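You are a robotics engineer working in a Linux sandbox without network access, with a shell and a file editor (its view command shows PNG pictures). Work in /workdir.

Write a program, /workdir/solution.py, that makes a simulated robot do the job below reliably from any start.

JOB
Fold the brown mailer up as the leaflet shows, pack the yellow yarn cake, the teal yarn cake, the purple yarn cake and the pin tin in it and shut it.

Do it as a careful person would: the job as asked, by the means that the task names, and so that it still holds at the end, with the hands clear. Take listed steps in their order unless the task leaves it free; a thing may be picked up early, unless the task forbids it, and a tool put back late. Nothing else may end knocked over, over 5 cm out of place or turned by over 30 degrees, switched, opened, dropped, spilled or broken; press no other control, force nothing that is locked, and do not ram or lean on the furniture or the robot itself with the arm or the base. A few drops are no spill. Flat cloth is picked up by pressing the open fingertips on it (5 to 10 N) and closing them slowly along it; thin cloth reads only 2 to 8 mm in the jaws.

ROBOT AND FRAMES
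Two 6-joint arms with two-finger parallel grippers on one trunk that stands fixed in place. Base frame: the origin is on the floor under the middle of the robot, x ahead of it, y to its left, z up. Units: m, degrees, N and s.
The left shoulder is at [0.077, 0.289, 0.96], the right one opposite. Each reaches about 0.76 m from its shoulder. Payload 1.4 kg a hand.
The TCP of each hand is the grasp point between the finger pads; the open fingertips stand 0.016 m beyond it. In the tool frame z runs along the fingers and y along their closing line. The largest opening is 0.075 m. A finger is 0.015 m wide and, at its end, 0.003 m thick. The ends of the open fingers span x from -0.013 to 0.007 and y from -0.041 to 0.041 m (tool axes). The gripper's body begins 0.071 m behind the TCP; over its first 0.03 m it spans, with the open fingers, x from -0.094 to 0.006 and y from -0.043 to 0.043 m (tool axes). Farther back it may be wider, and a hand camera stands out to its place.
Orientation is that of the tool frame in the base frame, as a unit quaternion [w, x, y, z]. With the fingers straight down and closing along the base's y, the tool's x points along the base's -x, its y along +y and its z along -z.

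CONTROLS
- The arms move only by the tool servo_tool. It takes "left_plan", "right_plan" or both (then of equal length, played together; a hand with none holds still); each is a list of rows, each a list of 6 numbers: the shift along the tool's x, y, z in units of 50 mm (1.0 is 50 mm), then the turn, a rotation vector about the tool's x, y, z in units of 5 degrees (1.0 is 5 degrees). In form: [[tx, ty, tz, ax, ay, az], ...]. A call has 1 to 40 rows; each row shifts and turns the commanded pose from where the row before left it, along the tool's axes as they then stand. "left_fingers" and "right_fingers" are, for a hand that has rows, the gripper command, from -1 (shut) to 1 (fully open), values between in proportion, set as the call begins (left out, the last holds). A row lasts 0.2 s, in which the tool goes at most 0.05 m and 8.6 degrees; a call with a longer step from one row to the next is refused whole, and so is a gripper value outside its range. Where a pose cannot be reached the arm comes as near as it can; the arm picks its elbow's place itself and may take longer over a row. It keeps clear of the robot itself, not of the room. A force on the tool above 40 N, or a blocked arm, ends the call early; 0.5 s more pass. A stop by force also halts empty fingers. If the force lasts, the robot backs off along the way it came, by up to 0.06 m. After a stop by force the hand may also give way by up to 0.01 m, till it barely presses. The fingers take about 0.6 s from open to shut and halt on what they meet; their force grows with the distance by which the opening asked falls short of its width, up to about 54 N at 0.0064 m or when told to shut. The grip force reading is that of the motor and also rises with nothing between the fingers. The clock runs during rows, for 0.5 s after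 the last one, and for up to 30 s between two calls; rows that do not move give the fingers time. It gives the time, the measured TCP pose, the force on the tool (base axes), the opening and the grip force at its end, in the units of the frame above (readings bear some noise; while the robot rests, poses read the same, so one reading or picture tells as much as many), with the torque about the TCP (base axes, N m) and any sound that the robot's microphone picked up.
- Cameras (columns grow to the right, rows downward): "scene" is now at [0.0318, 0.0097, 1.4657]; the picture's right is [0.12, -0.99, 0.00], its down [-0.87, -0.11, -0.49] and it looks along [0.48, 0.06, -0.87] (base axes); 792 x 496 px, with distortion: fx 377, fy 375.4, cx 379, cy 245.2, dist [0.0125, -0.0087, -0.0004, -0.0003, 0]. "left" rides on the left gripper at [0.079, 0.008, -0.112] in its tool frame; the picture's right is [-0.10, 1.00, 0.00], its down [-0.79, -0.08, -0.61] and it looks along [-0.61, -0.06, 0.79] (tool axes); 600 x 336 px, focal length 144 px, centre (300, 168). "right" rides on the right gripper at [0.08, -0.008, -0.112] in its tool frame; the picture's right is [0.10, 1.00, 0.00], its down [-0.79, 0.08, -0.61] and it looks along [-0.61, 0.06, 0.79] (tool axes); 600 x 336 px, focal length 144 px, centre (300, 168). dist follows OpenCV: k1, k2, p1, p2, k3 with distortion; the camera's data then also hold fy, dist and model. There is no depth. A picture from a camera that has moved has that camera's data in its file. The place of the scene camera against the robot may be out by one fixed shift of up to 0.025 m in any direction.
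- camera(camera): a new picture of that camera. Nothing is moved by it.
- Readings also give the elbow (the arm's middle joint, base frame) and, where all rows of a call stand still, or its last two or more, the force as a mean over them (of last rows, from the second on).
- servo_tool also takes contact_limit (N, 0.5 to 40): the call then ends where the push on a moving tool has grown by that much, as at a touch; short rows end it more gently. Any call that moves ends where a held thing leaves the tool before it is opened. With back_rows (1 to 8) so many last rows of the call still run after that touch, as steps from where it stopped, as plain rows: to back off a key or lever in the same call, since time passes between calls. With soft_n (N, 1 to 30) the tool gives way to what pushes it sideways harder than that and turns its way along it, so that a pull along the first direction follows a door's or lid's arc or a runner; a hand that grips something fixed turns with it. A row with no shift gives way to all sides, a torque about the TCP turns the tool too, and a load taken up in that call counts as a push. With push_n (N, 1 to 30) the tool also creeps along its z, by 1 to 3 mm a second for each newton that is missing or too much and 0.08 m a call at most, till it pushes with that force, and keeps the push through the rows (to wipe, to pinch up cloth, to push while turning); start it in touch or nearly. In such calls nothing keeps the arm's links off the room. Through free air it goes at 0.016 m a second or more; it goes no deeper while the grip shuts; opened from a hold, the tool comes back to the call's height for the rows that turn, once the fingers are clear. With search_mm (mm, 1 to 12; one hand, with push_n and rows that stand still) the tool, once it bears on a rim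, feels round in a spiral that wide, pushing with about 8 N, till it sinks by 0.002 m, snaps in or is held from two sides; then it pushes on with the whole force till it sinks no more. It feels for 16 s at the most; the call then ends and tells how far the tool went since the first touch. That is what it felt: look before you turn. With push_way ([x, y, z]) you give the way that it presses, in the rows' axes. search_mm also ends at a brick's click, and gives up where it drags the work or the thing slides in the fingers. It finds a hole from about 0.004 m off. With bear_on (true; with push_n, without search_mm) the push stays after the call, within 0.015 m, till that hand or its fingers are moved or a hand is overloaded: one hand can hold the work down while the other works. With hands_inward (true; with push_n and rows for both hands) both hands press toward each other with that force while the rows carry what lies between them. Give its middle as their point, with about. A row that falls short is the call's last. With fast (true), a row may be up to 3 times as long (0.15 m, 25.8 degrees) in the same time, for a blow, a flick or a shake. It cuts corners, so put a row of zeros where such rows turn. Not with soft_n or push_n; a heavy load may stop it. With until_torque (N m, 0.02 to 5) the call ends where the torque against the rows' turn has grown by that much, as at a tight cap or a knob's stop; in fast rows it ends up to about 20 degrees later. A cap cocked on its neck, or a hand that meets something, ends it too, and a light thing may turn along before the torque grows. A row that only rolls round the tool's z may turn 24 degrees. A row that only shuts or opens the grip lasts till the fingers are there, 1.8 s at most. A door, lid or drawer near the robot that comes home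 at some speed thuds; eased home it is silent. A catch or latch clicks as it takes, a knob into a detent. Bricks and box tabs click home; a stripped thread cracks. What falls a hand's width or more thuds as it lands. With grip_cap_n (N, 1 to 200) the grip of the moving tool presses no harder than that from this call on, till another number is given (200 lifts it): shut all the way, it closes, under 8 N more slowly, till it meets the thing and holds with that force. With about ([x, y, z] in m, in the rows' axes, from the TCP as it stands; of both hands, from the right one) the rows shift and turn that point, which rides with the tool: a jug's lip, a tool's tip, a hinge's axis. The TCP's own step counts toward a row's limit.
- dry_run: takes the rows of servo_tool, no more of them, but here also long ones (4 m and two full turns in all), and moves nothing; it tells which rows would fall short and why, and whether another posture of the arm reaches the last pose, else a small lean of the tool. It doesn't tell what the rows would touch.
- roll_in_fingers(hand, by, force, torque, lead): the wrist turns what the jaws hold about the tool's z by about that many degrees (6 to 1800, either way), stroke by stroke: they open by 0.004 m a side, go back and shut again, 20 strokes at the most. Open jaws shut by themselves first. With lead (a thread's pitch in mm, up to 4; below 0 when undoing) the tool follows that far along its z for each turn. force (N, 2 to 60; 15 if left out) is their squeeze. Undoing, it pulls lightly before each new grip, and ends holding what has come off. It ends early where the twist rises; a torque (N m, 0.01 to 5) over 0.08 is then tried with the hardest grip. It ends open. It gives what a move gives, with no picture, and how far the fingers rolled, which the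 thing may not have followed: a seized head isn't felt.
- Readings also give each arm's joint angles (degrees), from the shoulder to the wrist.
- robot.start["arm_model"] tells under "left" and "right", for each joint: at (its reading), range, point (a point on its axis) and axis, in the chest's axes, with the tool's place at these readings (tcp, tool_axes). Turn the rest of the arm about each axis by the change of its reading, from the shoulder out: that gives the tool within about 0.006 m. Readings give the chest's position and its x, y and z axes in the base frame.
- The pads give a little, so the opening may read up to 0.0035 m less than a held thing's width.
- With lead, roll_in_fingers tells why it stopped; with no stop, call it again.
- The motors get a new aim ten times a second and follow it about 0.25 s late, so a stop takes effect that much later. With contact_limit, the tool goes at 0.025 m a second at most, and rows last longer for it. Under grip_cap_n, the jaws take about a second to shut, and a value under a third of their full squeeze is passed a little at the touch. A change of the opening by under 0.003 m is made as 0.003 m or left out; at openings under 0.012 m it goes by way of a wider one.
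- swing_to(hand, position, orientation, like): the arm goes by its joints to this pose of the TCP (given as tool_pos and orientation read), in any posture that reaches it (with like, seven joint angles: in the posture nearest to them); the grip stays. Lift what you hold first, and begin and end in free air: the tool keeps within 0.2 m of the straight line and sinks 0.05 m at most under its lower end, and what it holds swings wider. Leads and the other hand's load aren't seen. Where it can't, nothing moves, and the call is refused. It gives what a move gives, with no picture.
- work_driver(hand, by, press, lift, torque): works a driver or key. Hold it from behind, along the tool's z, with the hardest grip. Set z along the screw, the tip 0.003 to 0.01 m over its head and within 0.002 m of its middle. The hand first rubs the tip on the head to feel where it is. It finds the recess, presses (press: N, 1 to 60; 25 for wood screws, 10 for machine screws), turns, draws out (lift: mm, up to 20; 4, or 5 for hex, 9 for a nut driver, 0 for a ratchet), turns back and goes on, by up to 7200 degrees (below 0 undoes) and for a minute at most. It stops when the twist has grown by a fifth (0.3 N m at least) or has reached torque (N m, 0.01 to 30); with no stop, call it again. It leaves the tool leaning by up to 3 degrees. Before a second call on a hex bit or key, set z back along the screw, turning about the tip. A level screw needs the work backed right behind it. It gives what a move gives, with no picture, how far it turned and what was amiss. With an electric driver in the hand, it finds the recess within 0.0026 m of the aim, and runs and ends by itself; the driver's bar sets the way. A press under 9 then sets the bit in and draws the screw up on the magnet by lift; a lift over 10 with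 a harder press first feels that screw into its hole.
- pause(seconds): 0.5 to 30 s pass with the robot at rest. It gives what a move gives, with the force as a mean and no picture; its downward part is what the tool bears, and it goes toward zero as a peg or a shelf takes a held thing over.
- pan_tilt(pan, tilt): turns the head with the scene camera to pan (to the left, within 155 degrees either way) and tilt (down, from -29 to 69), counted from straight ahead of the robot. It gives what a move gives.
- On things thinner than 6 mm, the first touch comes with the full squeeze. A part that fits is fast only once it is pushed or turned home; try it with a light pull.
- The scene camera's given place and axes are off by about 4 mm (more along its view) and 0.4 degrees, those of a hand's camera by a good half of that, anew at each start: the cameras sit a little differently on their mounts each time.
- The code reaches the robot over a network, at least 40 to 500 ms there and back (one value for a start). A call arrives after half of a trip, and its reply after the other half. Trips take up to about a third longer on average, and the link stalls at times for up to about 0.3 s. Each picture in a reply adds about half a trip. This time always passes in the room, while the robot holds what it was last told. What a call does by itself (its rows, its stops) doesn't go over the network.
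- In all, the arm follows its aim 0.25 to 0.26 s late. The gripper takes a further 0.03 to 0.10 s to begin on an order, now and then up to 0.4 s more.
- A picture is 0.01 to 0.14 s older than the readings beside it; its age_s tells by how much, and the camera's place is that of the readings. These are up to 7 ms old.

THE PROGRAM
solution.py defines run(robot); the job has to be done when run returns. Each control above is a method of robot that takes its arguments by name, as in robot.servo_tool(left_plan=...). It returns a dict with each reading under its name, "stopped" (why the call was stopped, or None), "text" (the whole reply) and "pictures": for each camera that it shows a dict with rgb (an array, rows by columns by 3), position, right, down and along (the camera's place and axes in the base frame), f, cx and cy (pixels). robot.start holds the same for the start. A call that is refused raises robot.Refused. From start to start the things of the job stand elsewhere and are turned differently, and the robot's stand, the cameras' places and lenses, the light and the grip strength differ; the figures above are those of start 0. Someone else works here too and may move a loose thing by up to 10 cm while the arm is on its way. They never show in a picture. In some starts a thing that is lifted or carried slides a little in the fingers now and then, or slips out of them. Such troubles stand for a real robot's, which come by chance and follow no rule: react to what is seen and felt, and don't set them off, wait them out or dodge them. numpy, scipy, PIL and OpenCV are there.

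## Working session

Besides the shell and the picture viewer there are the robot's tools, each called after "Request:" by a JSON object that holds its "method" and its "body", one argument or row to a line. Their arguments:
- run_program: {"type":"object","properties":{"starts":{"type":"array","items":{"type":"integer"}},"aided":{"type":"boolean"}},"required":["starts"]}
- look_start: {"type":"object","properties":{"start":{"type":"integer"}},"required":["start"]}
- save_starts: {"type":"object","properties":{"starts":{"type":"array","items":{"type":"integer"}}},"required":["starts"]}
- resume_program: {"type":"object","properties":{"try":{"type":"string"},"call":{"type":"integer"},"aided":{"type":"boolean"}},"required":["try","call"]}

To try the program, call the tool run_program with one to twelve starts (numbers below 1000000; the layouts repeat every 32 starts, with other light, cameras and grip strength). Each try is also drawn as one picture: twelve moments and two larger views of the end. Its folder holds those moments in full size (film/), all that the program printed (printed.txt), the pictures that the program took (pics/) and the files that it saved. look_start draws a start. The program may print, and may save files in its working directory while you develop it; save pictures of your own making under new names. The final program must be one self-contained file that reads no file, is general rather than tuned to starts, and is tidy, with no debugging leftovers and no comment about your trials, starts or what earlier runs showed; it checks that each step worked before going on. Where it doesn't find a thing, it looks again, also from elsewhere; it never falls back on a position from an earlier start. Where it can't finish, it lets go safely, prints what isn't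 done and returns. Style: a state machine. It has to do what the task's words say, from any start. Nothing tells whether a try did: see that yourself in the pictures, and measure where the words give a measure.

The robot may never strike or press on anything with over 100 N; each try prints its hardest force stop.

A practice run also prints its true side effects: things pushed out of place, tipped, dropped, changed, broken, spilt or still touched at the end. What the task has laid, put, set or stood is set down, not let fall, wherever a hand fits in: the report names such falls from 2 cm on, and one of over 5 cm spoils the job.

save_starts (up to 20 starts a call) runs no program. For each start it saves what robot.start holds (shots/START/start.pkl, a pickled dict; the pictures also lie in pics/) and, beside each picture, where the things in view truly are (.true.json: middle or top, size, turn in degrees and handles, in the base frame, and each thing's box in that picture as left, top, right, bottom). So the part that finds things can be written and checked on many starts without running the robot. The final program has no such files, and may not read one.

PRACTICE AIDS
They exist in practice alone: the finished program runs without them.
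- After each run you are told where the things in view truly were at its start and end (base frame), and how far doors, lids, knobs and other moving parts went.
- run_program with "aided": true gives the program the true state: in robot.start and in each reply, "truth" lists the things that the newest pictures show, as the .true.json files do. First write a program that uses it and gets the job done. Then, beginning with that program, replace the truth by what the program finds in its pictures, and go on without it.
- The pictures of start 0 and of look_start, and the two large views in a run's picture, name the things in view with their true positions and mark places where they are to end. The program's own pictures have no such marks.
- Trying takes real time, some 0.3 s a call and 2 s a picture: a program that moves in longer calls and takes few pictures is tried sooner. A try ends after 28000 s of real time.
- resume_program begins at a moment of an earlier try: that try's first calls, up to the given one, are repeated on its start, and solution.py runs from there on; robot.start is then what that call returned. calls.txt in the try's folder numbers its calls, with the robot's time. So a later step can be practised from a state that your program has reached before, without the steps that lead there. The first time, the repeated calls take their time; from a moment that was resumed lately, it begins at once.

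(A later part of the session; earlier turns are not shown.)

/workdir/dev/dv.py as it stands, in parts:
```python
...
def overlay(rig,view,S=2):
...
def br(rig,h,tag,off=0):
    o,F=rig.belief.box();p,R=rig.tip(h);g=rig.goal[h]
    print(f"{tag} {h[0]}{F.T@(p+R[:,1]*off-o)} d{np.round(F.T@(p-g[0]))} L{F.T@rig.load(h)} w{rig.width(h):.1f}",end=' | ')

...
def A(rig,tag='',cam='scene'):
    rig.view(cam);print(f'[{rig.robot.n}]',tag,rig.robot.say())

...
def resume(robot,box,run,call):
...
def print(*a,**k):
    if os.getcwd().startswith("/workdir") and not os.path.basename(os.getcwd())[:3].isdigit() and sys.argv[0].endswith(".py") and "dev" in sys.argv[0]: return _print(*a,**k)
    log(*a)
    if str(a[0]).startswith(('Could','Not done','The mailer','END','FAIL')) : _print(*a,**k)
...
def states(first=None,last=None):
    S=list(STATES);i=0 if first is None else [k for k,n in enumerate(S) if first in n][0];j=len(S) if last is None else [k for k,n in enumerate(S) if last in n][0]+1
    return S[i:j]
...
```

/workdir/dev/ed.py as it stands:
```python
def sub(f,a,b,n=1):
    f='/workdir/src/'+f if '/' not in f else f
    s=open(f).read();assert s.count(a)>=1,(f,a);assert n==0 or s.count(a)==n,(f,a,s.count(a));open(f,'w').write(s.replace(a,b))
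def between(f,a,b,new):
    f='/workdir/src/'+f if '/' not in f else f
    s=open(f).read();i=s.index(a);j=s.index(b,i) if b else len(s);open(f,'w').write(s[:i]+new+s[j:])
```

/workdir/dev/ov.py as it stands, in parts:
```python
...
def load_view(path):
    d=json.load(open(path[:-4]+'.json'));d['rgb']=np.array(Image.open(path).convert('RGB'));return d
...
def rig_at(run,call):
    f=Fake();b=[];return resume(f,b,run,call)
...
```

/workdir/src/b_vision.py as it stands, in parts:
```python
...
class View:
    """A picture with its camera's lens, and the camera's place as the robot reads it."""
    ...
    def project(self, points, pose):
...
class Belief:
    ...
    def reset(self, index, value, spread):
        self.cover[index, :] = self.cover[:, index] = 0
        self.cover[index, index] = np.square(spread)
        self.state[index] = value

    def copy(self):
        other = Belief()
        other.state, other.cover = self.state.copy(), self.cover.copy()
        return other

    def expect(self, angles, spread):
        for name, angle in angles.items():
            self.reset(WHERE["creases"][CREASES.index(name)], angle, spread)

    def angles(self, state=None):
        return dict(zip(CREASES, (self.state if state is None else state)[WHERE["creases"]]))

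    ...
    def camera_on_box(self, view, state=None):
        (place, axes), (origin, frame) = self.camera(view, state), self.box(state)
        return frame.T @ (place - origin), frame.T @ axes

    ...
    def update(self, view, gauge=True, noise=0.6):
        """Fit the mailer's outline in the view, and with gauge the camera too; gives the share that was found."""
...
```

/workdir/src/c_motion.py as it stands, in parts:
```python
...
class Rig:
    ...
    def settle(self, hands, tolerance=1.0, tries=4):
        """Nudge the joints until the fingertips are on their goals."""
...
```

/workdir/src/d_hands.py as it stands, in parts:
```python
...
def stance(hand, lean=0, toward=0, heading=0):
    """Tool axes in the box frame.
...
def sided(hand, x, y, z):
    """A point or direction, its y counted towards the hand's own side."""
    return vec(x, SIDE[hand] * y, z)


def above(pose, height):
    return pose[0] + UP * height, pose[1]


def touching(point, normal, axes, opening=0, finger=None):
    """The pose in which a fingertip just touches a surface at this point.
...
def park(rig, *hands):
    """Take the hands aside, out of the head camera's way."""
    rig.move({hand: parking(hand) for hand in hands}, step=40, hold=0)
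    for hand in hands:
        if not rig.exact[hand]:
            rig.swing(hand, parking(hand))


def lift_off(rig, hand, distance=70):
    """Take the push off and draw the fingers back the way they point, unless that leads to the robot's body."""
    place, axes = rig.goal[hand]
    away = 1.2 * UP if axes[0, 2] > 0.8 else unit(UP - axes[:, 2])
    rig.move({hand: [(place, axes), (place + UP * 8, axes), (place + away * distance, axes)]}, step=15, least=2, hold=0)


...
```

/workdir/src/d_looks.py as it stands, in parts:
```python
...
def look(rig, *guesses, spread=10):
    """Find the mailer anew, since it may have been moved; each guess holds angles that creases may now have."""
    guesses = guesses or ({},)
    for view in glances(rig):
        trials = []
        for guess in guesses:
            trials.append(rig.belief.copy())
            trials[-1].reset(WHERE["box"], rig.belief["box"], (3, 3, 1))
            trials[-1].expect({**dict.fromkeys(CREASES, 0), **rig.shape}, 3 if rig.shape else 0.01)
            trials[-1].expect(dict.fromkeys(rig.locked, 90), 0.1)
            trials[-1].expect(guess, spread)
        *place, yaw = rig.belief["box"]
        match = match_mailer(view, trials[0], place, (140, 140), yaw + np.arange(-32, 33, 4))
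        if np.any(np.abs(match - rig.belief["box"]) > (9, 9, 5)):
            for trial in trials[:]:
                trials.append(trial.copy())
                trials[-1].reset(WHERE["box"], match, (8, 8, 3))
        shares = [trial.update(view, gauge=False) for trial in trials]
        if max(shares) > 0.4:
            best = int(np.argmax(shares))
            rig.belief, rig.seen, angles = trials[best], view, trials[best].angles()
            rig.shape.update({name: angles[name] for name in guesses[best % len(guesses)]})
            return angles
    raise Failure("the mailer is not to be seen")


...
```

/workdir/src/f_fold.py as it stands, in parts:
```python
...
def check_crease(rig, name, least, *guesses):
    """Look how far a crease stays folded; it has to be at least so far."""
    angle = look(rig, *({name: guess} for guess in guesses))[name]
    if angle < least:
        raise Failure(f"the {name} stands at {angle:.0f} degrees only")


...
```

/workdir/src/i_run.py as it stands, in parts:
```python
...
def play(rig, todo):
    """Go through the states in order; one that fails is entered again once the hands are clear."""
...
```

View /workdir/runs/098_start12/film.png

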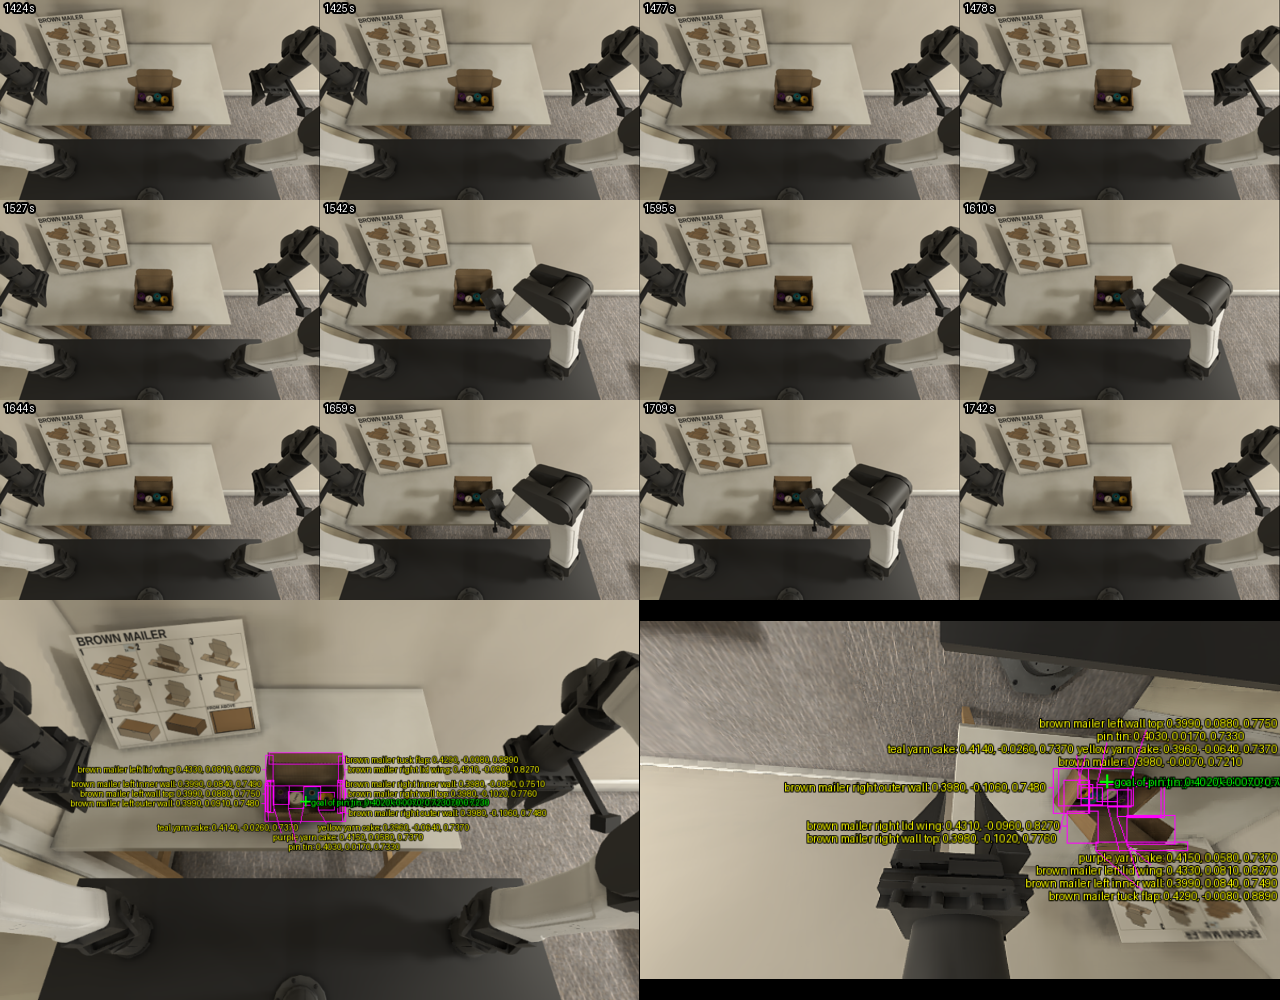

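```bash
cd /workdir; cat src/b_vision.py; cat dev/ov.py
```

```text
# ---------------------------------------------------------------- pictures

class View:
    """A picture with its camera's lens, and the camera's place as the robot reads it."""

    def __init__(self, name, data):
        self.name = name
        self.rgb = np.asarray(data["rgb"], np.float32)
        self.height, self.width = self.rgb.shape[:2]
        self.focal = vec(data["f"], data.get("fy", data["f"]))
        self.centre = vec(data["cx"], data["cy"])
        self.dist = np.array(data.get("dist", np.zeros(5)), float)
        left, _, right = np.linalg.svd(np.array([data["right"], data["down"], data["along"]]).T)
        self.read_pose = np.array(data["position"]) * 1000, left @ right

    def project(self, points, pose):
        local = (points - pose[0]) @ pose[1]
        depth = np.maximum(local[..., 2], 1.0)
        x, y = local[..., 0] / depth, local[..., 1] / depth
        if self.dist.any():
            k1, k2, p1, p2, k3 = self.dist
            r2 = np.minimum(x * x + y * y, 2.5)
            gain = 1 + r2 * (k1 + r2 * (k2 + r2 * k3))
            x, y = (x * gain + 2 * p1 * x * y + p2 * (r2 + 2 * x * x),
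                    y * gain + p1 * (r2 + 2 * y * y) + 2 * p2 * x * y)
        return np.stack([x, y], -1) * self.focal + self.centre

    def inside(self, pixels, margin=4):
        return np.all((pixels > margin) & (pixels < vec(self.width, self.height) - 1 - margin), axis=-1)


def sample(image, pixels):
    """The image's values at these (fractional) pixels."""
    flat = pixels.reshape(-1, 2).astype(np.float32)
    grid = np.concatenate([flat, np.zeros((256 - len(flat) % 256, 2), np.float32)]).reshape(-1, 256, 2)
    values = cv2.remap(image, grid[..., 0], grid[..., 1], cv2.INTER_LINEAR, borderMode=cv2.BORDER_REPLICATE)
    return values.reshape(-1, *image.shape[2:])[:len(flat)].reshape(*pixels.shape[:-1], *image.shape[2:])


def warmth(rgb):
    return np.log((rgb[..., 0] + 4) / (rgb[..., 2] + 4))


def edge_samples(spacing=5.0):
    """Points along the panels' edges, in pairs (lower and upper face), with panel numbers and directions."""
    panel, points, ways = [], [], []
    for number, (_, _, _, outline) in enumerate(PANELS.values()):
        for a, b in zip(outline, np.roll(outline, -1, 0)):
            length = np.linalg.norm(b - a)
            count = round(length / spacing) if length > 7 else 0
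            for i in range(count):
                for z in (0, CARD):
                    panel.append(number)
                    points.append((*(a + (b - a) * (i + 0.5) / count), z))
                    ways.append((*(b - a) / length, 0))
    return np.array(panel), np.array(points), np.array(ways)


EDGE_PANEL, EDGE_POINTS, EDGE_WAYS = edge_samples()


def folded(frames, panel, points):
    turns = np.array([frames[name][0] for name in PANELS])
    shifts = np.array([frames[name][1] for name in PANELS])
    return np.einsum("nij,nj->ni", turns[panel], points) + shifts[panel]


def clip_near(points, pose, near=10.0):
    """The part of a polygon that lies in front of the camera."""
    depth = (points - pose[0]) @ pose[1][:, 2] - near
    if depth.min() >= 0:
        return points
    kept = []
    for a, b, da, db in zip(points, np.roll(points, -1, 0), depth, np.roll(depth, -1)):
        if da >= 0:
            kept.append(a)
        if (da >= 0) != (db >= 0):
            kept.append(a + (b - a) * da / (da - db))
    return np.array(kept)


def draw_mailer(view, pose, frames, zoom):
    mask = np.zeros((view.height * zoom, view.width * zoom), np.uint8)
    for name, (frame, shift) in frames.items():
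        outline = PANELS[name][3]
        low, high = (np.c_[outline, np.full(len(outline), z)] @ frame.T + shift for z in (0, CARD))
        sides = [np.array([low[i - 1], low[i], high[i], high[i - 1]]) for i in range(len(outline))]
        for face in [low, high] + sides:
            face = clip_near(face, pose)
            if len(face):
                pixels = (view.project(face, pose) + 0.5) * zoom - 0.5
                cv2.fillPoly(mask, [np.round(pixels * 8).astype(np.int32)], 1, shift=3)
    return mask


def silhouette(view, pose, frames, zoom=3):
    """Numbers of the edge samples on the mailer's outline in this view, their pixels and outward normals."""
    mask = draw_mailer(view, pose, frames, zoom)
    points = folded(frames, EDGE_PANEL, EDGE_POINTS)
    pixels = view.project(points, pose)
    along = view.project(folded(frames, EDGE_PANEL, EDGE_POINTS + 0.1 * EDGE_WAYS), pose) - pixels
    normals = along[:, ::-1] * (1, -1) / (np.linalg.norm(along, axis=1)[:, None] + 1e-12)

    def covered(reach):
        return sample(mask, (pixels + reach * normals + 0.5) * zoom - 0.5) > 0

    ahead, behind = (~(covered(0.8 * s) | covered(1.5 * s) | covered(3 * s)) & covered(-2 * s) for s in (1, -1))
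    normals[behind] *= -1
    keep = (ahead | behind) & view.inside(pixels) & ((points - pose[0]) @ pose[1][:, 2] > 20)
    both = keep[::2] & keep[1::2]
    upper_out = np.sum((pixels[1::2] - pixels[::2]) * normals[::2], axis=1) > 0
    keep[::2] &= ~(both & upper_out)
    keep[1::2] &= ~(both & ~upper_out)
    return np.nonzero(keep)[0], pixels[keep], normals[keep]


def find_edges(view, pixels, normals, reach):
    """How far along each normal, within its reach, brown card gives way to a paler ground, and where it does so at all."""
    steps = np.arange(-np.ceil(reach.max()) - 3, np.ceil(reach.max()) + 3.01, 0.5)
    line = pixels[:, None] + steps[None, :, None] * normals[:, None]
    across = (normals[:, ::-1] * (-1, 1))[:, None]
    colour = sum(sample(view.rgb, line + k * across) for k in (-1, 0, 1)) / 3
    inner = (colour[:, :-12] + colour[:, 1:-11] + colour[:, 2:-10]) / 3
    outer = (colour[:, 12:] + colour[:, 11:-1] + colour[:, 10:-2]) / 3
    steps, blue = steps[6:-6], colour[..., 2]
    likely = (warmth(inner) - warmth(outer) > 0.2) & (outer[..., 2] > 1.15 * inner[..., 2]) & (inner.sum(-1) > 60)
    rise = (blue[:, 7:-5] + blue[:, 8:-4] - blue[:, 5:-7] - blue[:, 4:-8]) / (outer[..., 2] + 1)
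    away = np.abs(steps) / reach[:, None]
    score = np.where(likely & (away <= 1), rise, 0) * np.exp(-0.5 * away ** 2)
    best, rows = score.argmax(1), np.arange(len(pixels))
    found = (score[rows, best] > 0.15) & (best > 0) & (best < len(steps) - 1)
    best = np.clip(best, 1, len(steps) - 2)
    a, b, c = rise[rows, best - 1], rise[rows, best], rise[rows, best + 1]
    return steps[best] + 0.5 * np.clip(0.5 * (a - c) / np.minimum(a - 2 * b + c, -1e-6), -1, 1), found


# ---------------------------------------------------------------- what the robot believes

def state_layout():
    """Where each unknown sits in the state vector, and its spread at the outset."""
    arm = [1.2, 1.2, 1.2, 2.5, 1.8, 2.0] + [10, 6, 5] + [0.8] * 3 + [1.8] * 3
    lens = [2.2] * 3 + [0.3] * 3
    blocks = [("left", arm), ("right", arm), ("left camera", lens), ("right camera", lens),
              ("scene camera", [13] * 3 + [0.4] * 3), ("box", [100, 100, 30]), ("table", [1]),
              ("creases", [0.01] * len(CREASES)), ("jitter", [0.5] * 3 + [0.1] * 3)]
    where, spread = {}, []
    for name, values in blocks:
        where[name] = np.arange(len(spread), len(spread) + len(values))
        spread += values
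    return where, np.array(spread, float)


WHERE, SPREAD = state_layout()


class Belief:
    """A Kalman filter over the arms' and cameras' errors, the mailer's place and its creases' angles."""

    def __init__(self):
        self.state = np.zeros(len(SPREAD))
        self.state[WHERE["table"]] = 720
        self.cover = np.diag(SPREAD ** 2)

    def __getitem__(self, name):
        return self.state[WHERE[name]]

    def reset(self, index, value, spread):
        self.cover[index, :] = self.cover[:, index] = 0
        self.cover[index, index] = np.square(spread)
        self.state[index] = value

    def copy(self):
        other = Belief()
        other.state, other.cover = self.state.copy(), self.cover.copy()
        return other

    def expect(self, angles, spread):
        for name, angle in angles.items():
            self.reset(WHERE["creases"][CREASES.index(name)], angle, spread)

    def angles(self, state=None):
        return dict(zip(CREASES, (self.state if state is None else state)[WHERE["creases"]]))

    def box(self, state=None):
        state = self.state if state is None else state
        x, y, yaw = state[WHERE["box"]]
        return vec(x, y, state[WHERE["table"]][0]), rz(yaw)

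    def camera(self, view, state=None):
        """The camera's true pose in the base frame."""
        state = self.state if state is None else state
        lens = state[WHERE[view.name + " camera"]]
        place, axes = view.read_pose
        if view.name in HANDS:
            read_place, read_axes = view.read_tool
            at, frame = chain(view.name, view.joints, state[WHERE[view.name]])[:2]
            place = at + frame @ (read_axes.T @ (place - read_place) + lens[:3])
            axes = frame @ turn(lens[3:]) @ read_axes.T @ axes
        else:
            place, axes = place + lens[:3], turn(lens[3:]) @ axes
        jitter = state[WHERE["jitter"]]
        return place + jitter[:3], turn(jitter[3:]) @ axes

    def camera_on_box(self, view, state=None):
        (place, axes), (origin, frame) = self.camera(view, state), self.box(state)
        return frame.T @ (place - origin), frame.T @ axes

    def pixels(self, view, index, state):
        points = folded(panel_frames(self.angles(state)), EDGE_PANEL[index], EDGE_POINTS[index])
        return view.project(points, self.camera_on_box(view, state))

    def slopes(self, view, index, normals, state, unknowns):
        """How far each of these edge samples moves along its normal for a step of each unknown (pixels)."""
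        pixels, slope = self.pixels(view, index, state), np.zeros((len(index), len(state)))
        for i in np.concatenate([WHERE[name] for name in unknowns]):
            moved = self.pixels(view, index, state + 0.01 * np.eye(len(state))[i]) - pixels
            slope[:, i] = np.sum(moved * normals, axis=1) / 0.01
        return slope

    def outline(self, view, state):
        return silhouette(view, self.camera_on_box(view, state), panel_frames(self.angles(state)))

    def update(self, view, gauge=True, noise=0.6):
        """Fit the mailer's outline in the view, and with gauge the camera too; gives the share that was found."""
        unknowns = ["box", "creases", "jitter"] + gauge * ["table", view.name + " camera", *{view.name} & set(HANDS)]
        self.reset(WHERE["jitter"], 0, SPREAD[WHERE["jitter"]] * (1 if view.name in HANDS else 0.1))
        state, certainty = self.state.copy(), np.linalg.inv(self.cover)
        for width in (1, 0.75, 0.5, 0.25, 0, 0):
            index, pixels, normals = self.outline(view, state)
            if len(index) < 10:
                return 0.0
            slope = self.slopes(view, index, normals, state, unknowns)
            reach = 2.5 * np.clip(1.6 * np.sqrt(np.sum(slope @ self.cover * slope, axis=1)), 3.2, 12) ** width
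            offsets, found = find_edges(view, pixels, normals, reach)
            if found.sum() < 10:
                return 0.0
            index, targets, normals = index[found], (pixels + offsets[:, None] * normals)[found], normals[found]
            miss, slope, scale = -offsets[found], slope[found], reach[found] / 4
            for _ in range(4):
                weight = 1 / (1 + (miss / scale) ** 2) / np.maximum(noise, scale) ** 2
                total = (slope.T * weight) @ slope + certainty
                state = state - np.linalg.solve(total, slope.T @ (weight * miss) + certainty @ (state - self.state))
                miss = np.sum((self.pixels(view, index, state) - targets) * normals, axis=1)
        share = np.sum(np.abs(miss) < 1.2) / len(found)
        if share > 0.25:
            self.state, self.cover = state, np.linalg.inv(total)
        return share
exec(open('/workdir/dev/ck.py').read())
import json
from PIL import Image
def load_view(path):
    d=json.load(open(path[:-4]+'.json'));d['rgb']=np.array(Image.open(path).convert('RGB'));return d
class Fake:
    start=None;Refused=Exception
def rig_at(run,call):
    f=Fake();b=[];return resume(f,b,run,call)
def view_at(rig,path):
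    name=path[:-4].split('_')[-1];v=View(name,load_view(path))
    if name in HANDS: v.read_tool,v.joints=rig.read_tool(name),rig.joints(name)
    return v
def topdown(v,pose,S=0.25,z=720,X=(900,100),Y=(750,-650)):
    xs,ys=np.meshgrid(np.arange(X[0],X[1],-1/S),np.arange(Y[0],Y[1],-1/S),indexing='ij')
    uv=v.project(np.stack([xs,ys,0*xs+z],-1),pose).astype(np.float32)
    return cv2.remap(v.rgb,uv[...,0],uv[...,1],cv2.INTER_LINEAR).astype(np.uint8)
```

```bash
cd /workdir; cat > dev/t20.py <<'E'
exec(open('/workdir/dev/ov.py').read())
rig=rig_at(98,670)
v=View('scene',load_view('/workdir/runs/098_start12/pics/741_scene.png'))
ims=[]
for g in (62,30,0,45,75):
    b=rig.belief.copy();b.reset(WHERE['box'],b['box'],(3,3,1));b.expect(rig.shape,3);b.expect(dict.fromkeys(rig.locked,90),.1);b.expect({'tuck':g},10)
    b0=b.copy()
    s=b.update(v,gauge=False);a=b.angles();print(g,round(s,2),{k:round(a[k],1) for k in('lid','tuck','left wing','right wing')},b['box'])
    for bb in (b0,b):
        rig2=type('R',(),{'belief':bb});im=overlay(rig2,v,6);c=v.project(vec(0,0,100),bb.camera_on_box(v))*6
        x,y=c.astype(int)
        if g in(62,30): ims.append(im[y-300:y+300,x-380:x+380])
cv2.imwrite('/workdir/dev/m.png',np.vstack([np.hstack(ims[:2]),np.hstack(ims[2:])])[...,::-1])
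E
python3 dev/t20.py
```

```text
62 1.0 {'lid': np.float64(0.6), 'tuck': np.float64(65.3), 'left wing': np.float64(87.7), 'right wing': np.float64(86.6)} [399.5 -13.4  -0.7]
30 1.0 {'lid': np.float64(0.7), 'tuck': np.float64(36.0), 'left wing': np.float64(87.7), 'right wing': np.float64(86.5)} [399.5 -13.3  -0.7]
0 0.81 {'lid': np.float64(-0.1), 'tuck': np.float64(0.0), 'left wing': np.float64(87.7), 'right wing': np.float64(86.3)} [399.6 -13.3  -0.7]
45 1.0 {'lid': np.float64(0.7), 'tuck': np.float64(47.4), 'left wing': np.float64(87.7), 'right wing': np.float64(86.5)} [399.5 -13.3  -0.7]
75 1.0 {'lid': np.float64(0.6), 'tuck': np.float64(76.1), 'left wing': np.float64(87.7), 'right wing': np.float64(86.5)} [399.5 -13.4  -0.7]
```

View /workdir/dev/m.png

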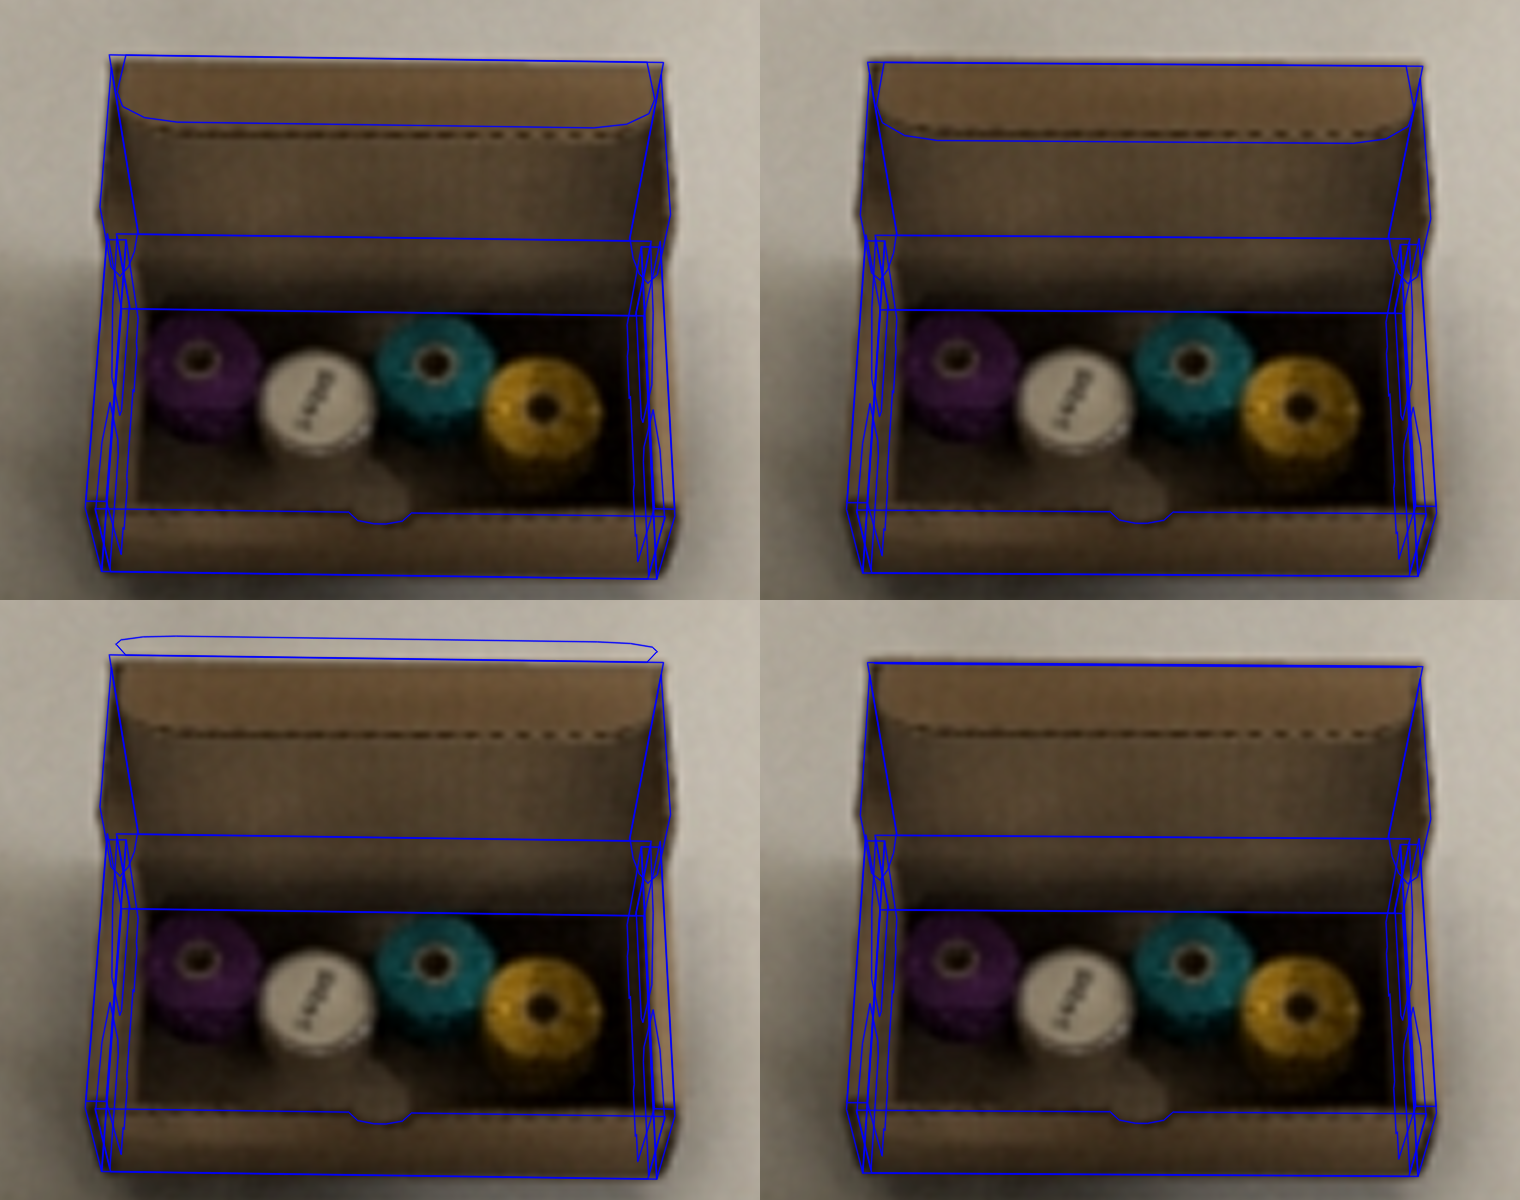

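```bash
cd /workdir; grep -h -o -E "(Rr|Lr):[0-9]+/[0-9]+ (Ri|Li):[0-9]+" runs/09[2-8]*/log.txt | sort | uniq -c; grep -A12 "roll the right" runs/095_start12/log.txt | cut -c1-220 | head -40; python3 - <<'E'
exec(open('/workdir/dev/ed.py').read())
sub('d_looks.py','''        shares = [trial.update(view, gauge=False) for trial in trials]
''','''        shares = [trial.update(view, gauge=False) + 0.01 * (i == 0) for i, trial in enumerate(trials)]
''')
sub('d_looks.py','''"""Find the mailer anew, since it may have been moved; each guess holds angles that creases may now have."""''','''"""Find the mailer anew, since it may have been moved.

    Each guess holds angles that creases may now have; where the outline leaves it open, the first one stands.
    """''')
E
cat > solution.py <<'E'
exec(open('/workdir/dev/dv.py').read())
_work=work
def work(rig,hand,aims,opening=None,**o):
    _work(rig,hand,aims,opening,**o)
    if SEE: br(rig,hand,'');A(rig,'')
@dev
def run(robot,box):
    global SEE
    rig=resume(robot,box,98,670);SEE=False
    check_crease(rig, "tuck", 50, 62, 30, 0)
    hand='right';axes=stance(hand,25,90,90)
    pose=touching(sided(hand,-18,94,57),UP,axes)
    work(rig,hand,above(pose,50),0,step=30);work(rig,hand,above(pose,3),step=10);rig.settle([hand],1,3)
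    SEE=True
    for f in (5,12,20,28): work(rig,hand,(*pose,-f*UP),least=3,hold=8)
    SEE=False
    lift_off(rig,hand);park(rig,hand);A(rig,'after')
    SEE=True
    play(rig,states('shut the lid'))
E
```

```text
      1 Lr:16/26 Li:12
      1 Lr:16/31 Li:12
      1 Lr:5/0 Li:18
      1 Lr:89/90 Li:90
      1 Rr:2/1 Ri:20
      1 Rr:76/90 Ri:104
      1 Rr:77/90 Ri:102
      1 Rr:78/89 Ri:100
      1 Rr:78/90 Ri:100
      1 Rr:90/90 Ri:89
[437] t1056 >> roll the right wall over
  [443] box[391. -24.   3.] e[ 0.2 -1.1 -0.7] back:80/78 Lbe:88/90
   ![456] None ['heard: click, click']
  [463] box[381. -23.   4.] e[ 0.3 -1.5 -0.5] Lo:44/46 Ro:90/99 Rr:78/89 Ri:100/90 Rfe:90/97 Rbe:90/95 Rw:10/13 front:?/80 back:?/89 Lbe:?/84
  [464] box[381. -23.   4.] e[ 0.3 -1.5 -0.5]
[464] t1123 >> roll the left wall over
   ![465] None ["right hand out of reach, approached as far as the arm can: row 10 (row 10: the arm would meet the robot's body; short by 0.026 m and 4.0 degrees)"]
   ![466] None ["right hand out of reach, approached as far as the arm can: row 1 (row 1: the arm would meet the robot's body; short by 0.034 m and 4.0 degrees)"]
   ![467] None ["right hand out of reach, approached as far as the arm can: row 1 (row 1: the arm would meet the robot's body; short by 0.036 m and 0.0 degrees)"]
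   ![468] None ["right hand out of reach, approached as far as the arm can: row 1 (row 1: the arm would meet the robot's body; short by 0.035 m and 0.0 degrees)"]
   ![469] None ["right hand out of reach, approached as far as the arm can: row 1 (row 1: the arm would meet the robot's body; short by 0.036 m and 0.0 degrees)"]
   ![470] None ["right hand out of reach, approached as far as the arm can: row 1 (row 1: the arm would meet the robot's body; short by 0.04 m and 4.0 degrees)"]
   ![471] None ["right hand out of reach, approached as far as the arm can: row 1 (row 1: the arm would meet the robot's body; short by 0.041 m and 3.0 degrees)"]
```

Request:
{"method": "resume_program", "body": {
  "try": "098_start12",
  "call": 670,
  "aided": true
}}

```text
start 12: the program ran to its end; ended at 1971 s after 225 calls; force stops 0; side effects: none; picture: runs/099_start12/film.png
truly, at the start (base frame, m): brown mailer middle [0.384, -0.015, 0.721], turned -78.0 degrees; yellow yarn cake middle [0.503, -0.303, 0.734], turned 29.0 degrees; brown mailer inside top [0.388, -0.015, 0.723], turned -78.0 degrees; teal yarn cake middle [0.309, -0.266, 0.734], turned -35.0 degrees; purple yarn cake middle [0.41, 0.251, 0.734], turned -152.0 degrees; pin tin middle [0.492, 0.182, 0.73], turned 15.0 degrees; brown mailer right front ear middle [0.33, -0.147, 0.721], turned to -0.0 degrees (shut 90.0, open 0.0); brown mailer right wall top middle [0.415, -0.167, 0.721], turned to 0.0 degrees (shut 90.0, open 0.0); brown mailer right inner wall middle [0.421, -0.196, 0.721], turned to 0.0 degrees (shut 90.0, open 0.0); brown mailer right outer wall middle [0.409, -0.138, 0.721], turned to -0.0 degrees (shut 90.0, open 0.0); brown mailer right back ear middle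 [0.485, -0.116, 0.721], turned to 0.0 degrees (shut 90.0, open 0.0); brown mailer front wall middle [0.305, -0.031, 0.721], turned to 0.0 degrees (shut 90.0, open 0.0); brown mailer back wall middle [0.463, 0.001, 0.721], turned to -0.0 degrees (shut 90.0, open 0.0); brown mailer right lid wing middle [0.562, -0.087, 0.721], turned to 0.0 degrees (shut 90.0, open 0.0); brown mailer lid middle [0.54, 0.016, 0.721], turned to -0.0 degrees (shut 90.0, open 0.0); brown mailer left front ear middle [0.283, 0.085, 0.721], turned to -0.0 degrees (shut 90.0, open 0.0)
truly, at the end (base frame, m): brown mailer middle [0.415, -0.01, 0.775], turned -72.0 degrees; yellow yarn cake middle [0.418, -0.077, 0.747], turned 107.0 degrees; brown mailer inside top [0.414, -0.011, 0.78], turned -72.0 degrees; teal yarn cake middle [0.405, -0.038, 0.747], turned -73.0 degrees; purple yarn cake middle [0.38, 0.045, 0.747], turned 113.0 degrees; pin tin middle [0.398, 0.004, 0.747], turned -69.0 degrees; brown mailer right wall top middle [0.393, -0.117, 0.776], turned to 73.4 degrees (shut 90.0, open 0.0); brown mailer right outer wall middle [0.42, -0.112, 0.776], turned to 89.7 degrees (shut 90.0, open 0.0); brown mailer right inner wall middle [0.416, -0.106, 0.776], turned to 105.5 degrees (shut 90.0, open 0.0); brown mailer right lid wing middle [0.412, -0.103, 0.776], turned to 88.8 degrees (shut 90.0, open 0.0); brown mailer left outer wall middle [0.36, 0.075, 0.776], turned to 89.5 degrees (shut 90.0, open 0.0); brown mailer left wall top middle [0.336, 0.064, 0.776], turned to 88.7 degrees (shut 90.0, open 0.0); brown mailer left inner wall middle [0.362, 0.068, 0.776], turned to 90.6 degrees (shut 90.0, open 0.0); brown mailer left lid wing middle [0.358, 0.063, 0.776], turned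 to 88.8 degrees (shut 90.0, open 0.0); brown mailer back wall middle [0.391, -0.018, 0.829], turned to 91.4 degrees (shut 90.0, open 0.0); brown mailer lid middle [0.367, -0.026, 0.777], turned to 90.8 degrees (shut 90.0, open 0.0)
truly, parts that move: brown mailer right front ear turns from 90 (shut) to 0 (open) degrees: -0 at the start, -0 to -0 on the way, -0 at the end; brown mailer right wall top turns from 90 (shut) to 0 (open) degrees: 0 at the start, 0 to 77.1 on the way, 73.4 at the end; brown mailer right inner wall turns from 90 (shut) to 0 (open) degrees: 0 at the start, 0 to 105.7 on the way, 105.5 at the end; brown mailer right outer wall turns from 90 (shut) to 0 (open) degrees: -0 at the start, -0 to 89.9 on the way, 89.7 at the end; brown mailer right back ear turns from 90 (shut) to 0 (open) degrees: 0 at the start, 0 to 0 on the way, 0 at the end; brown mailer front wall turns from 90 (shut) to 0 (open) degrees: 0 at the start, 0 to 89.5 on the way, 89 at the end; brown mailer back wall turns from 90 (shut) to 0 (open) degrees: -0 at the start, -0 to 91.5 on the way, 91.4 at the end; brown mailer right lid wing turns from 90 (shut) to 0 (open) degrees: 0 at the start, 0 to 151.8 on the way, 88.8 at the end
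Could not shut the lid: the lid stands at 70 degrees only
Could not shut the lid: the lid stands at 71 degrees only
Could not shut the lid: the right hand did not get hold of the card
Could not shut the lid: the right hand did not get hold of the card
Not done: shut the lid
END call 895
```

```bash
cd /workdir; cut -c1-260 runs/099_start12/log.txt | paste -sd'\n' | head -120
```

```text
  [671] box[399. -12.  -1.] e[ 0.7 -1.2  0.2] tuck:62/63 Lo:90/90 Lr:89/90 Li:90/90 Lw:86/88 Ro:90/90 Rr:76/90 Ri:104/90 Rw:85/86 front:?/90 back:?/90 Lfe:?/90 Lbe:?/90 Rfe:?/90 Rbe:?/90
 r[-27.  -98.   52.7] d[-9. -4. -7.] L[-0.  -0.7 -2.1] w0.0
[678]  box[401. -10.   0.] front:90 back:90 tuck:97 Lr:89 Li:90 Ro:90 Rr:76 Ri:104 Rw:85
 r[-28.  -99.1  51.4] d[-10.  -5.  -8.] L[-0.2 -0.9 -8.4] w0.0
[680]  box[401. -10.   0.] 
 r[ -29.3 -100.6   50.1] d[-11.  -7. -10.] L[ -0.4  -1.  -16. ] w0.0
[682]  box[401. -10.   0.] 
 r[ -31.5 -101.6   48.7] d[-13.  -8. -11.] L[ -0.2  -0.9 -20.6] w0.0
[684]  box[401. -10.   0.] 
[687] after box[404.  -8.   1.] tuck:62 Lo:90 Lw:86
  [688] box[404.  -8.   1.] e[ 0.6 -0.8 -0.1]
[688] t1626 >> shut the lid
 r[-15.2 -93.1 119.1] d[-0.  2. -2.] L[ 0.9  0.1 -0.3] w30.1
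[690]  box[404.  -8.   1.] 
 r[ -9.7 -93.1  39.9] d[-3.  2. -1.] L[ 4.4  0.3 -4.1] w30.1
[692]  box[404.  -8.   1.] 
 r[ -7.6 -94.4  40.6] d[-1.  0. -0.] L[ 0.8 -0.1 -0.7] w8.8
[695]  box[404.  -6.   1.] Ri:105
 r[ -9.7 -93.   38.1] d[-3.  2. -3.] L[ 1.1 -0.3 -7.9] w8.8
[697]  box[404.  -6.   1.] 
  [698] box[404.  -6.   1.] e[-0.1 -1.   0.1] front:90/90 back:90/90
 l[ 51.    4.7 237.4] d[-2. -0. -4.] L[-0.4  0.8  1.4] w46.2
[700]  box[404.  -6.   1.] 
 l[ 49.7   5.1 177.9] d[-3.  0. -3.] L[0.  0.4 0.9] w46.2
[702]  box[404.  -6.   1.] 
 l[ 34.    7.2 169.2] d[-2.  2. -0.] L[-0.2 -0.4 -0.3] w46.2
[705]  box[404.  -6.   1.] lid:6 tuck:68
 l[ 32.5   5.2 158.4] d[ 1.  0. -1.] L[ 0.1 -0.  -1.1] w46.2
[707]  box[404.  -6.   1.] tuck:82
 l[ 32.5   6.2 147.4] d[ 0.  1. -1.] L[ 0.6  0.2 -2.5] w46.5
[709]  box[404.  -6.   1.] tuck:97
 l[ 34.7   6.6 133.4] d[ 1.  2. -4.] L[ 1.1  0.7 -2.7] w46.5
[711]  box[404.  -6.   1.] tuck:116
 l[ 33.9   6.5 130.7] d[ 6.  2. -7.] L[ 0.7  0.2 -3.9] w34.7
[713]  box[404.  -6.   1.] back:90 tuck:128
 l[ 31.9   6.1 133.8] d[ 4.  1. -4.] L[-0.9  0.  -0.7] w35.0
[715]  box[404.  -6.   1.] tuck:125
 l[  3.7   7.7 129.4] d[-3.  3.  4.] L[ 0.9 -1.9 -5.5] w34.7
[721]  box[388.  -4.   1.] back:92 lid:13 Rr:74
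 l[-12.6   7.8 117.1] d[-3.  3.  6.] L[ 2.1 -2.7 -6.4] w34.7
[723]  box[388.  -4.   1.] lid:26 tuck:127
 l[-24.5   6.5  96.5] d[-2.  2.  4.] L[ 2.7 -2.1 -5.3] w34.7
[725]  box[389.  -5.   1.] lid:43 tuck:133 Lw:87 Rw:87
 l[-29.8   4.5  80.3] d[-2. -0.  1.] L[ 0.8  0.  -2.3] w34.7
[727]  box[391.  -7.   1.] lid:56 tuck:134
 l[-33.6   4.5  66.6] d[-3. -0.  1.] L[ 1.4 -0.2 -3. ] w34.7
[729]  box[392.  -7.   1.] lid:68 Lw:88 Rw:88
 l[-29.5   2.1  77.1] d[ 5. -3.  8.] L[-0.4  0.  -2.8] w41.3
[731]  box[396.  -8.   2.] lid:59 tuck:124
   ![732] stopped in row 6 (left hand): the held thing left the tool; the commanded pose is now the measured one ['stopped in row 6 (left hand): the held thing left the tool; the commanded pose is now the measured one']
 l[-27.4  -1.5  79.6] d[ 9. -6.  9.] L[-1.   0.6 -2.7] w41.3
[734]  box[401. -11.   2.] lid:61 tuck:116
   ![735] stopped in row 4 (left hand): the held thing left the tool; the commanded pose is now the measured one ['stopped in row 4 (left hand): the held thing left the tool; the commanded pose is now the measured one']
 l[-29.1  -2.4  77.5] d[ 8. -7. 10.] L[-0.6  0.4 -3.3] w41.3
[737]  box[403. -12.   2.] lid:69 tuck:107
 l[-29.5  -2.5  75.6] d[ 8. -7. 16.] L[ 0.6 -1.7 -7.7] w41.3
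[739]  box[403. -12.   2.] 
 l[-30.2  -1.5  74.3] d[ 8. -6. 16.] L[  1.   -2.4 -13.8] w41.3
[741]  box[403. -12.   2.] lid:70
 l[-34.3   4.4  58.9] d[ 4. -0. -1.] L[-1.1  1.1  2. ] w40.9
[744]  box[401.  -6.   2.] lid:90 tuck:90
  [748] box[401.  -6.   2.] e[-0.2 -1.7 -0.3] Lw:89/87 Rr:74/90 Ri:105/90 Rw:89/87 lid:?/70
Could not shut the lid: the lid stands at 70 degrees only
  [749] box[401.  -6.   2.] e[-0.3 -1.5 -0.2]
[749] t1721 >> shut the lid
 r[-14.2 -92.6 119.3] d[ 1.  2. -2.] L[-0.9 -0.4  0.5] w29.7
[751]  box[401.  -6.   2.] 
 r[  5.  -86.7  56.6] d[12.  8. 16.] L[-0.4 -0.2 -1.9] w29.7
[753]  box[401.  -6.   2.] lid:91 tuck:88
 r[  5.9 -90.7  56.7] d[13.  4. 16.] L[ 0.1  0.6 -3.7] w8.4
[758]  box[402.   0.   2.] 
 r[  3.6 -89.9  53.9] d[11.  5. 13.] L[  0.4   0.6 -10.4] w8.4
[760]  box[402.   0.   2.] 
  [761] box[402.   0.   2.] e[-0.5 -1.5 -0.2] back:91/90 lid:91/70 tuck:88/63
 l[ 52.9   5.7 242.2] d[-0.  1.  1.] L[-0.2 -0.2  0.1] w45.8
[763]  box[402.   0.   2.] 
 l[ 51.4   4.9 181.3] d[-2.  0. -0.] L[-0.  -0.   0.1] w45.8
[765]  box[402.   0.   2.] 
 l[ 33.6   5.5 168.8] d[-2.  1. -1.] L[ 0.2 -0.3  0.2] w45.8
[770]  box[402.   0.   2.] 
 l[ 31.2   7.4 150.9] d[-1.  3. -9.] L[0.2 0.4 1. ] w45.8
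[772]  box[402.   0.   2.] 
 l[ 38.   12.1 138.2] d[  6.   7. -11.] L[-0.2 -0.2  0.3] w45.8
[774]  box[402.   0.   2.] 
 l[ 45.   15.  121.1] d[ 11.  10. -17.] L[-0.2 -0.3 -0.4] w45.8
[776]  box[402.   0.   2.] 
 l[ 31.2  14.9 119.4] d[  3.  10. -18.] L[ 1.  -0.4  0.2] w35.7
[778]  box[402.   0.   2.] 
 l[ 28.4   7.7 133.1] d[ 0.  3. -5.] L[-0.4 -0.1  0.2] w35.7
[780]  box[402.   0.   2.] 
 l[  1.9   8.  119.3] d[-5.  3. -7.] L[ 0.5 -0.2 -0.8] w35.7
[787]  box[402.  10.   2.] 
 l[-17.5  10.3 102.9] d[-8.  5. -8.] L[0.1 0.4 0.6] w35.7
[789]  box[402.  10.   2.] 
 l[-30.6  11.2  82.8] d[ -8.   6. -10.] L[-0.1  0.5  1.1] w35.7
[791]  box[402.  10.   2.] 
 l[-36.   11.8  68.3] d[ -8.   7. -11.] L[ 1.8 -1.3 -2.2] w35.7
[793]  box[403.   9.   2.] 
 l[-41.7  13.4  51.6] d[-11.   9. -14.] L[ 2.1 -1.  -1. ] w35.7
[795]  box[405.   9.   2.] 
 l[-38.5  11.   63.1] d[-4.  6. -6.] L[-0.3 -0.1 -0.3] w40.9
[797]  box[409.   8.   2.] 
 l[-40.2   9.9  64.2] d[-4.  5. -6.] L[-0.8  0.6  0.6] w40.9
[799]  box[409.   8.   2.] 
 l[-41.6  11.9  60.9] d[-4.  7. -7.] L[-0.3  0.  -0.4] w40.9
[801]  box[409.   8.   2.] 
 l[-43.4  12.7  54.6] d[-5.  8. -5.] L[ 0.7 -1.8 -3.6] w40.9
[803]  box[409.   8.   2.] 
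 l[-43.9  13.3  53.4] d[-6.  8. -5.] L[ 0.6 -1.8 -9.6] w40.6
[805]  box[409.   8.   2.] 
 l[-37.3   3.5  59.8] d[ 1. -1. -0.] L[-0.2  0.4  1.1] w40.9
[808]  box[410.   7.   2.] 
  [811] box[410.   7.   2.] e[-0.1 -1.   0.2]
Could not shut the lid: the lid stands at 71 degrees only
  [812] box[410.   7.   2.] e[-0.1 -1.1  0.1]
  [812] tow [409.9   5.9   2.1] [403. -20.   0.]
 l[-54.2  36.   87.4] d[-0. -2.  1.] L[ 0.2 -0.1  0.8] w27.6
[814]  box[410.   7.   2.] 
 l[-45.8  24.9  51.5] d[  8. -13.  20.] L[ 1.9 -2.6 -8.8] w27.6
[816]  box[423.  -8.   2.] 
```

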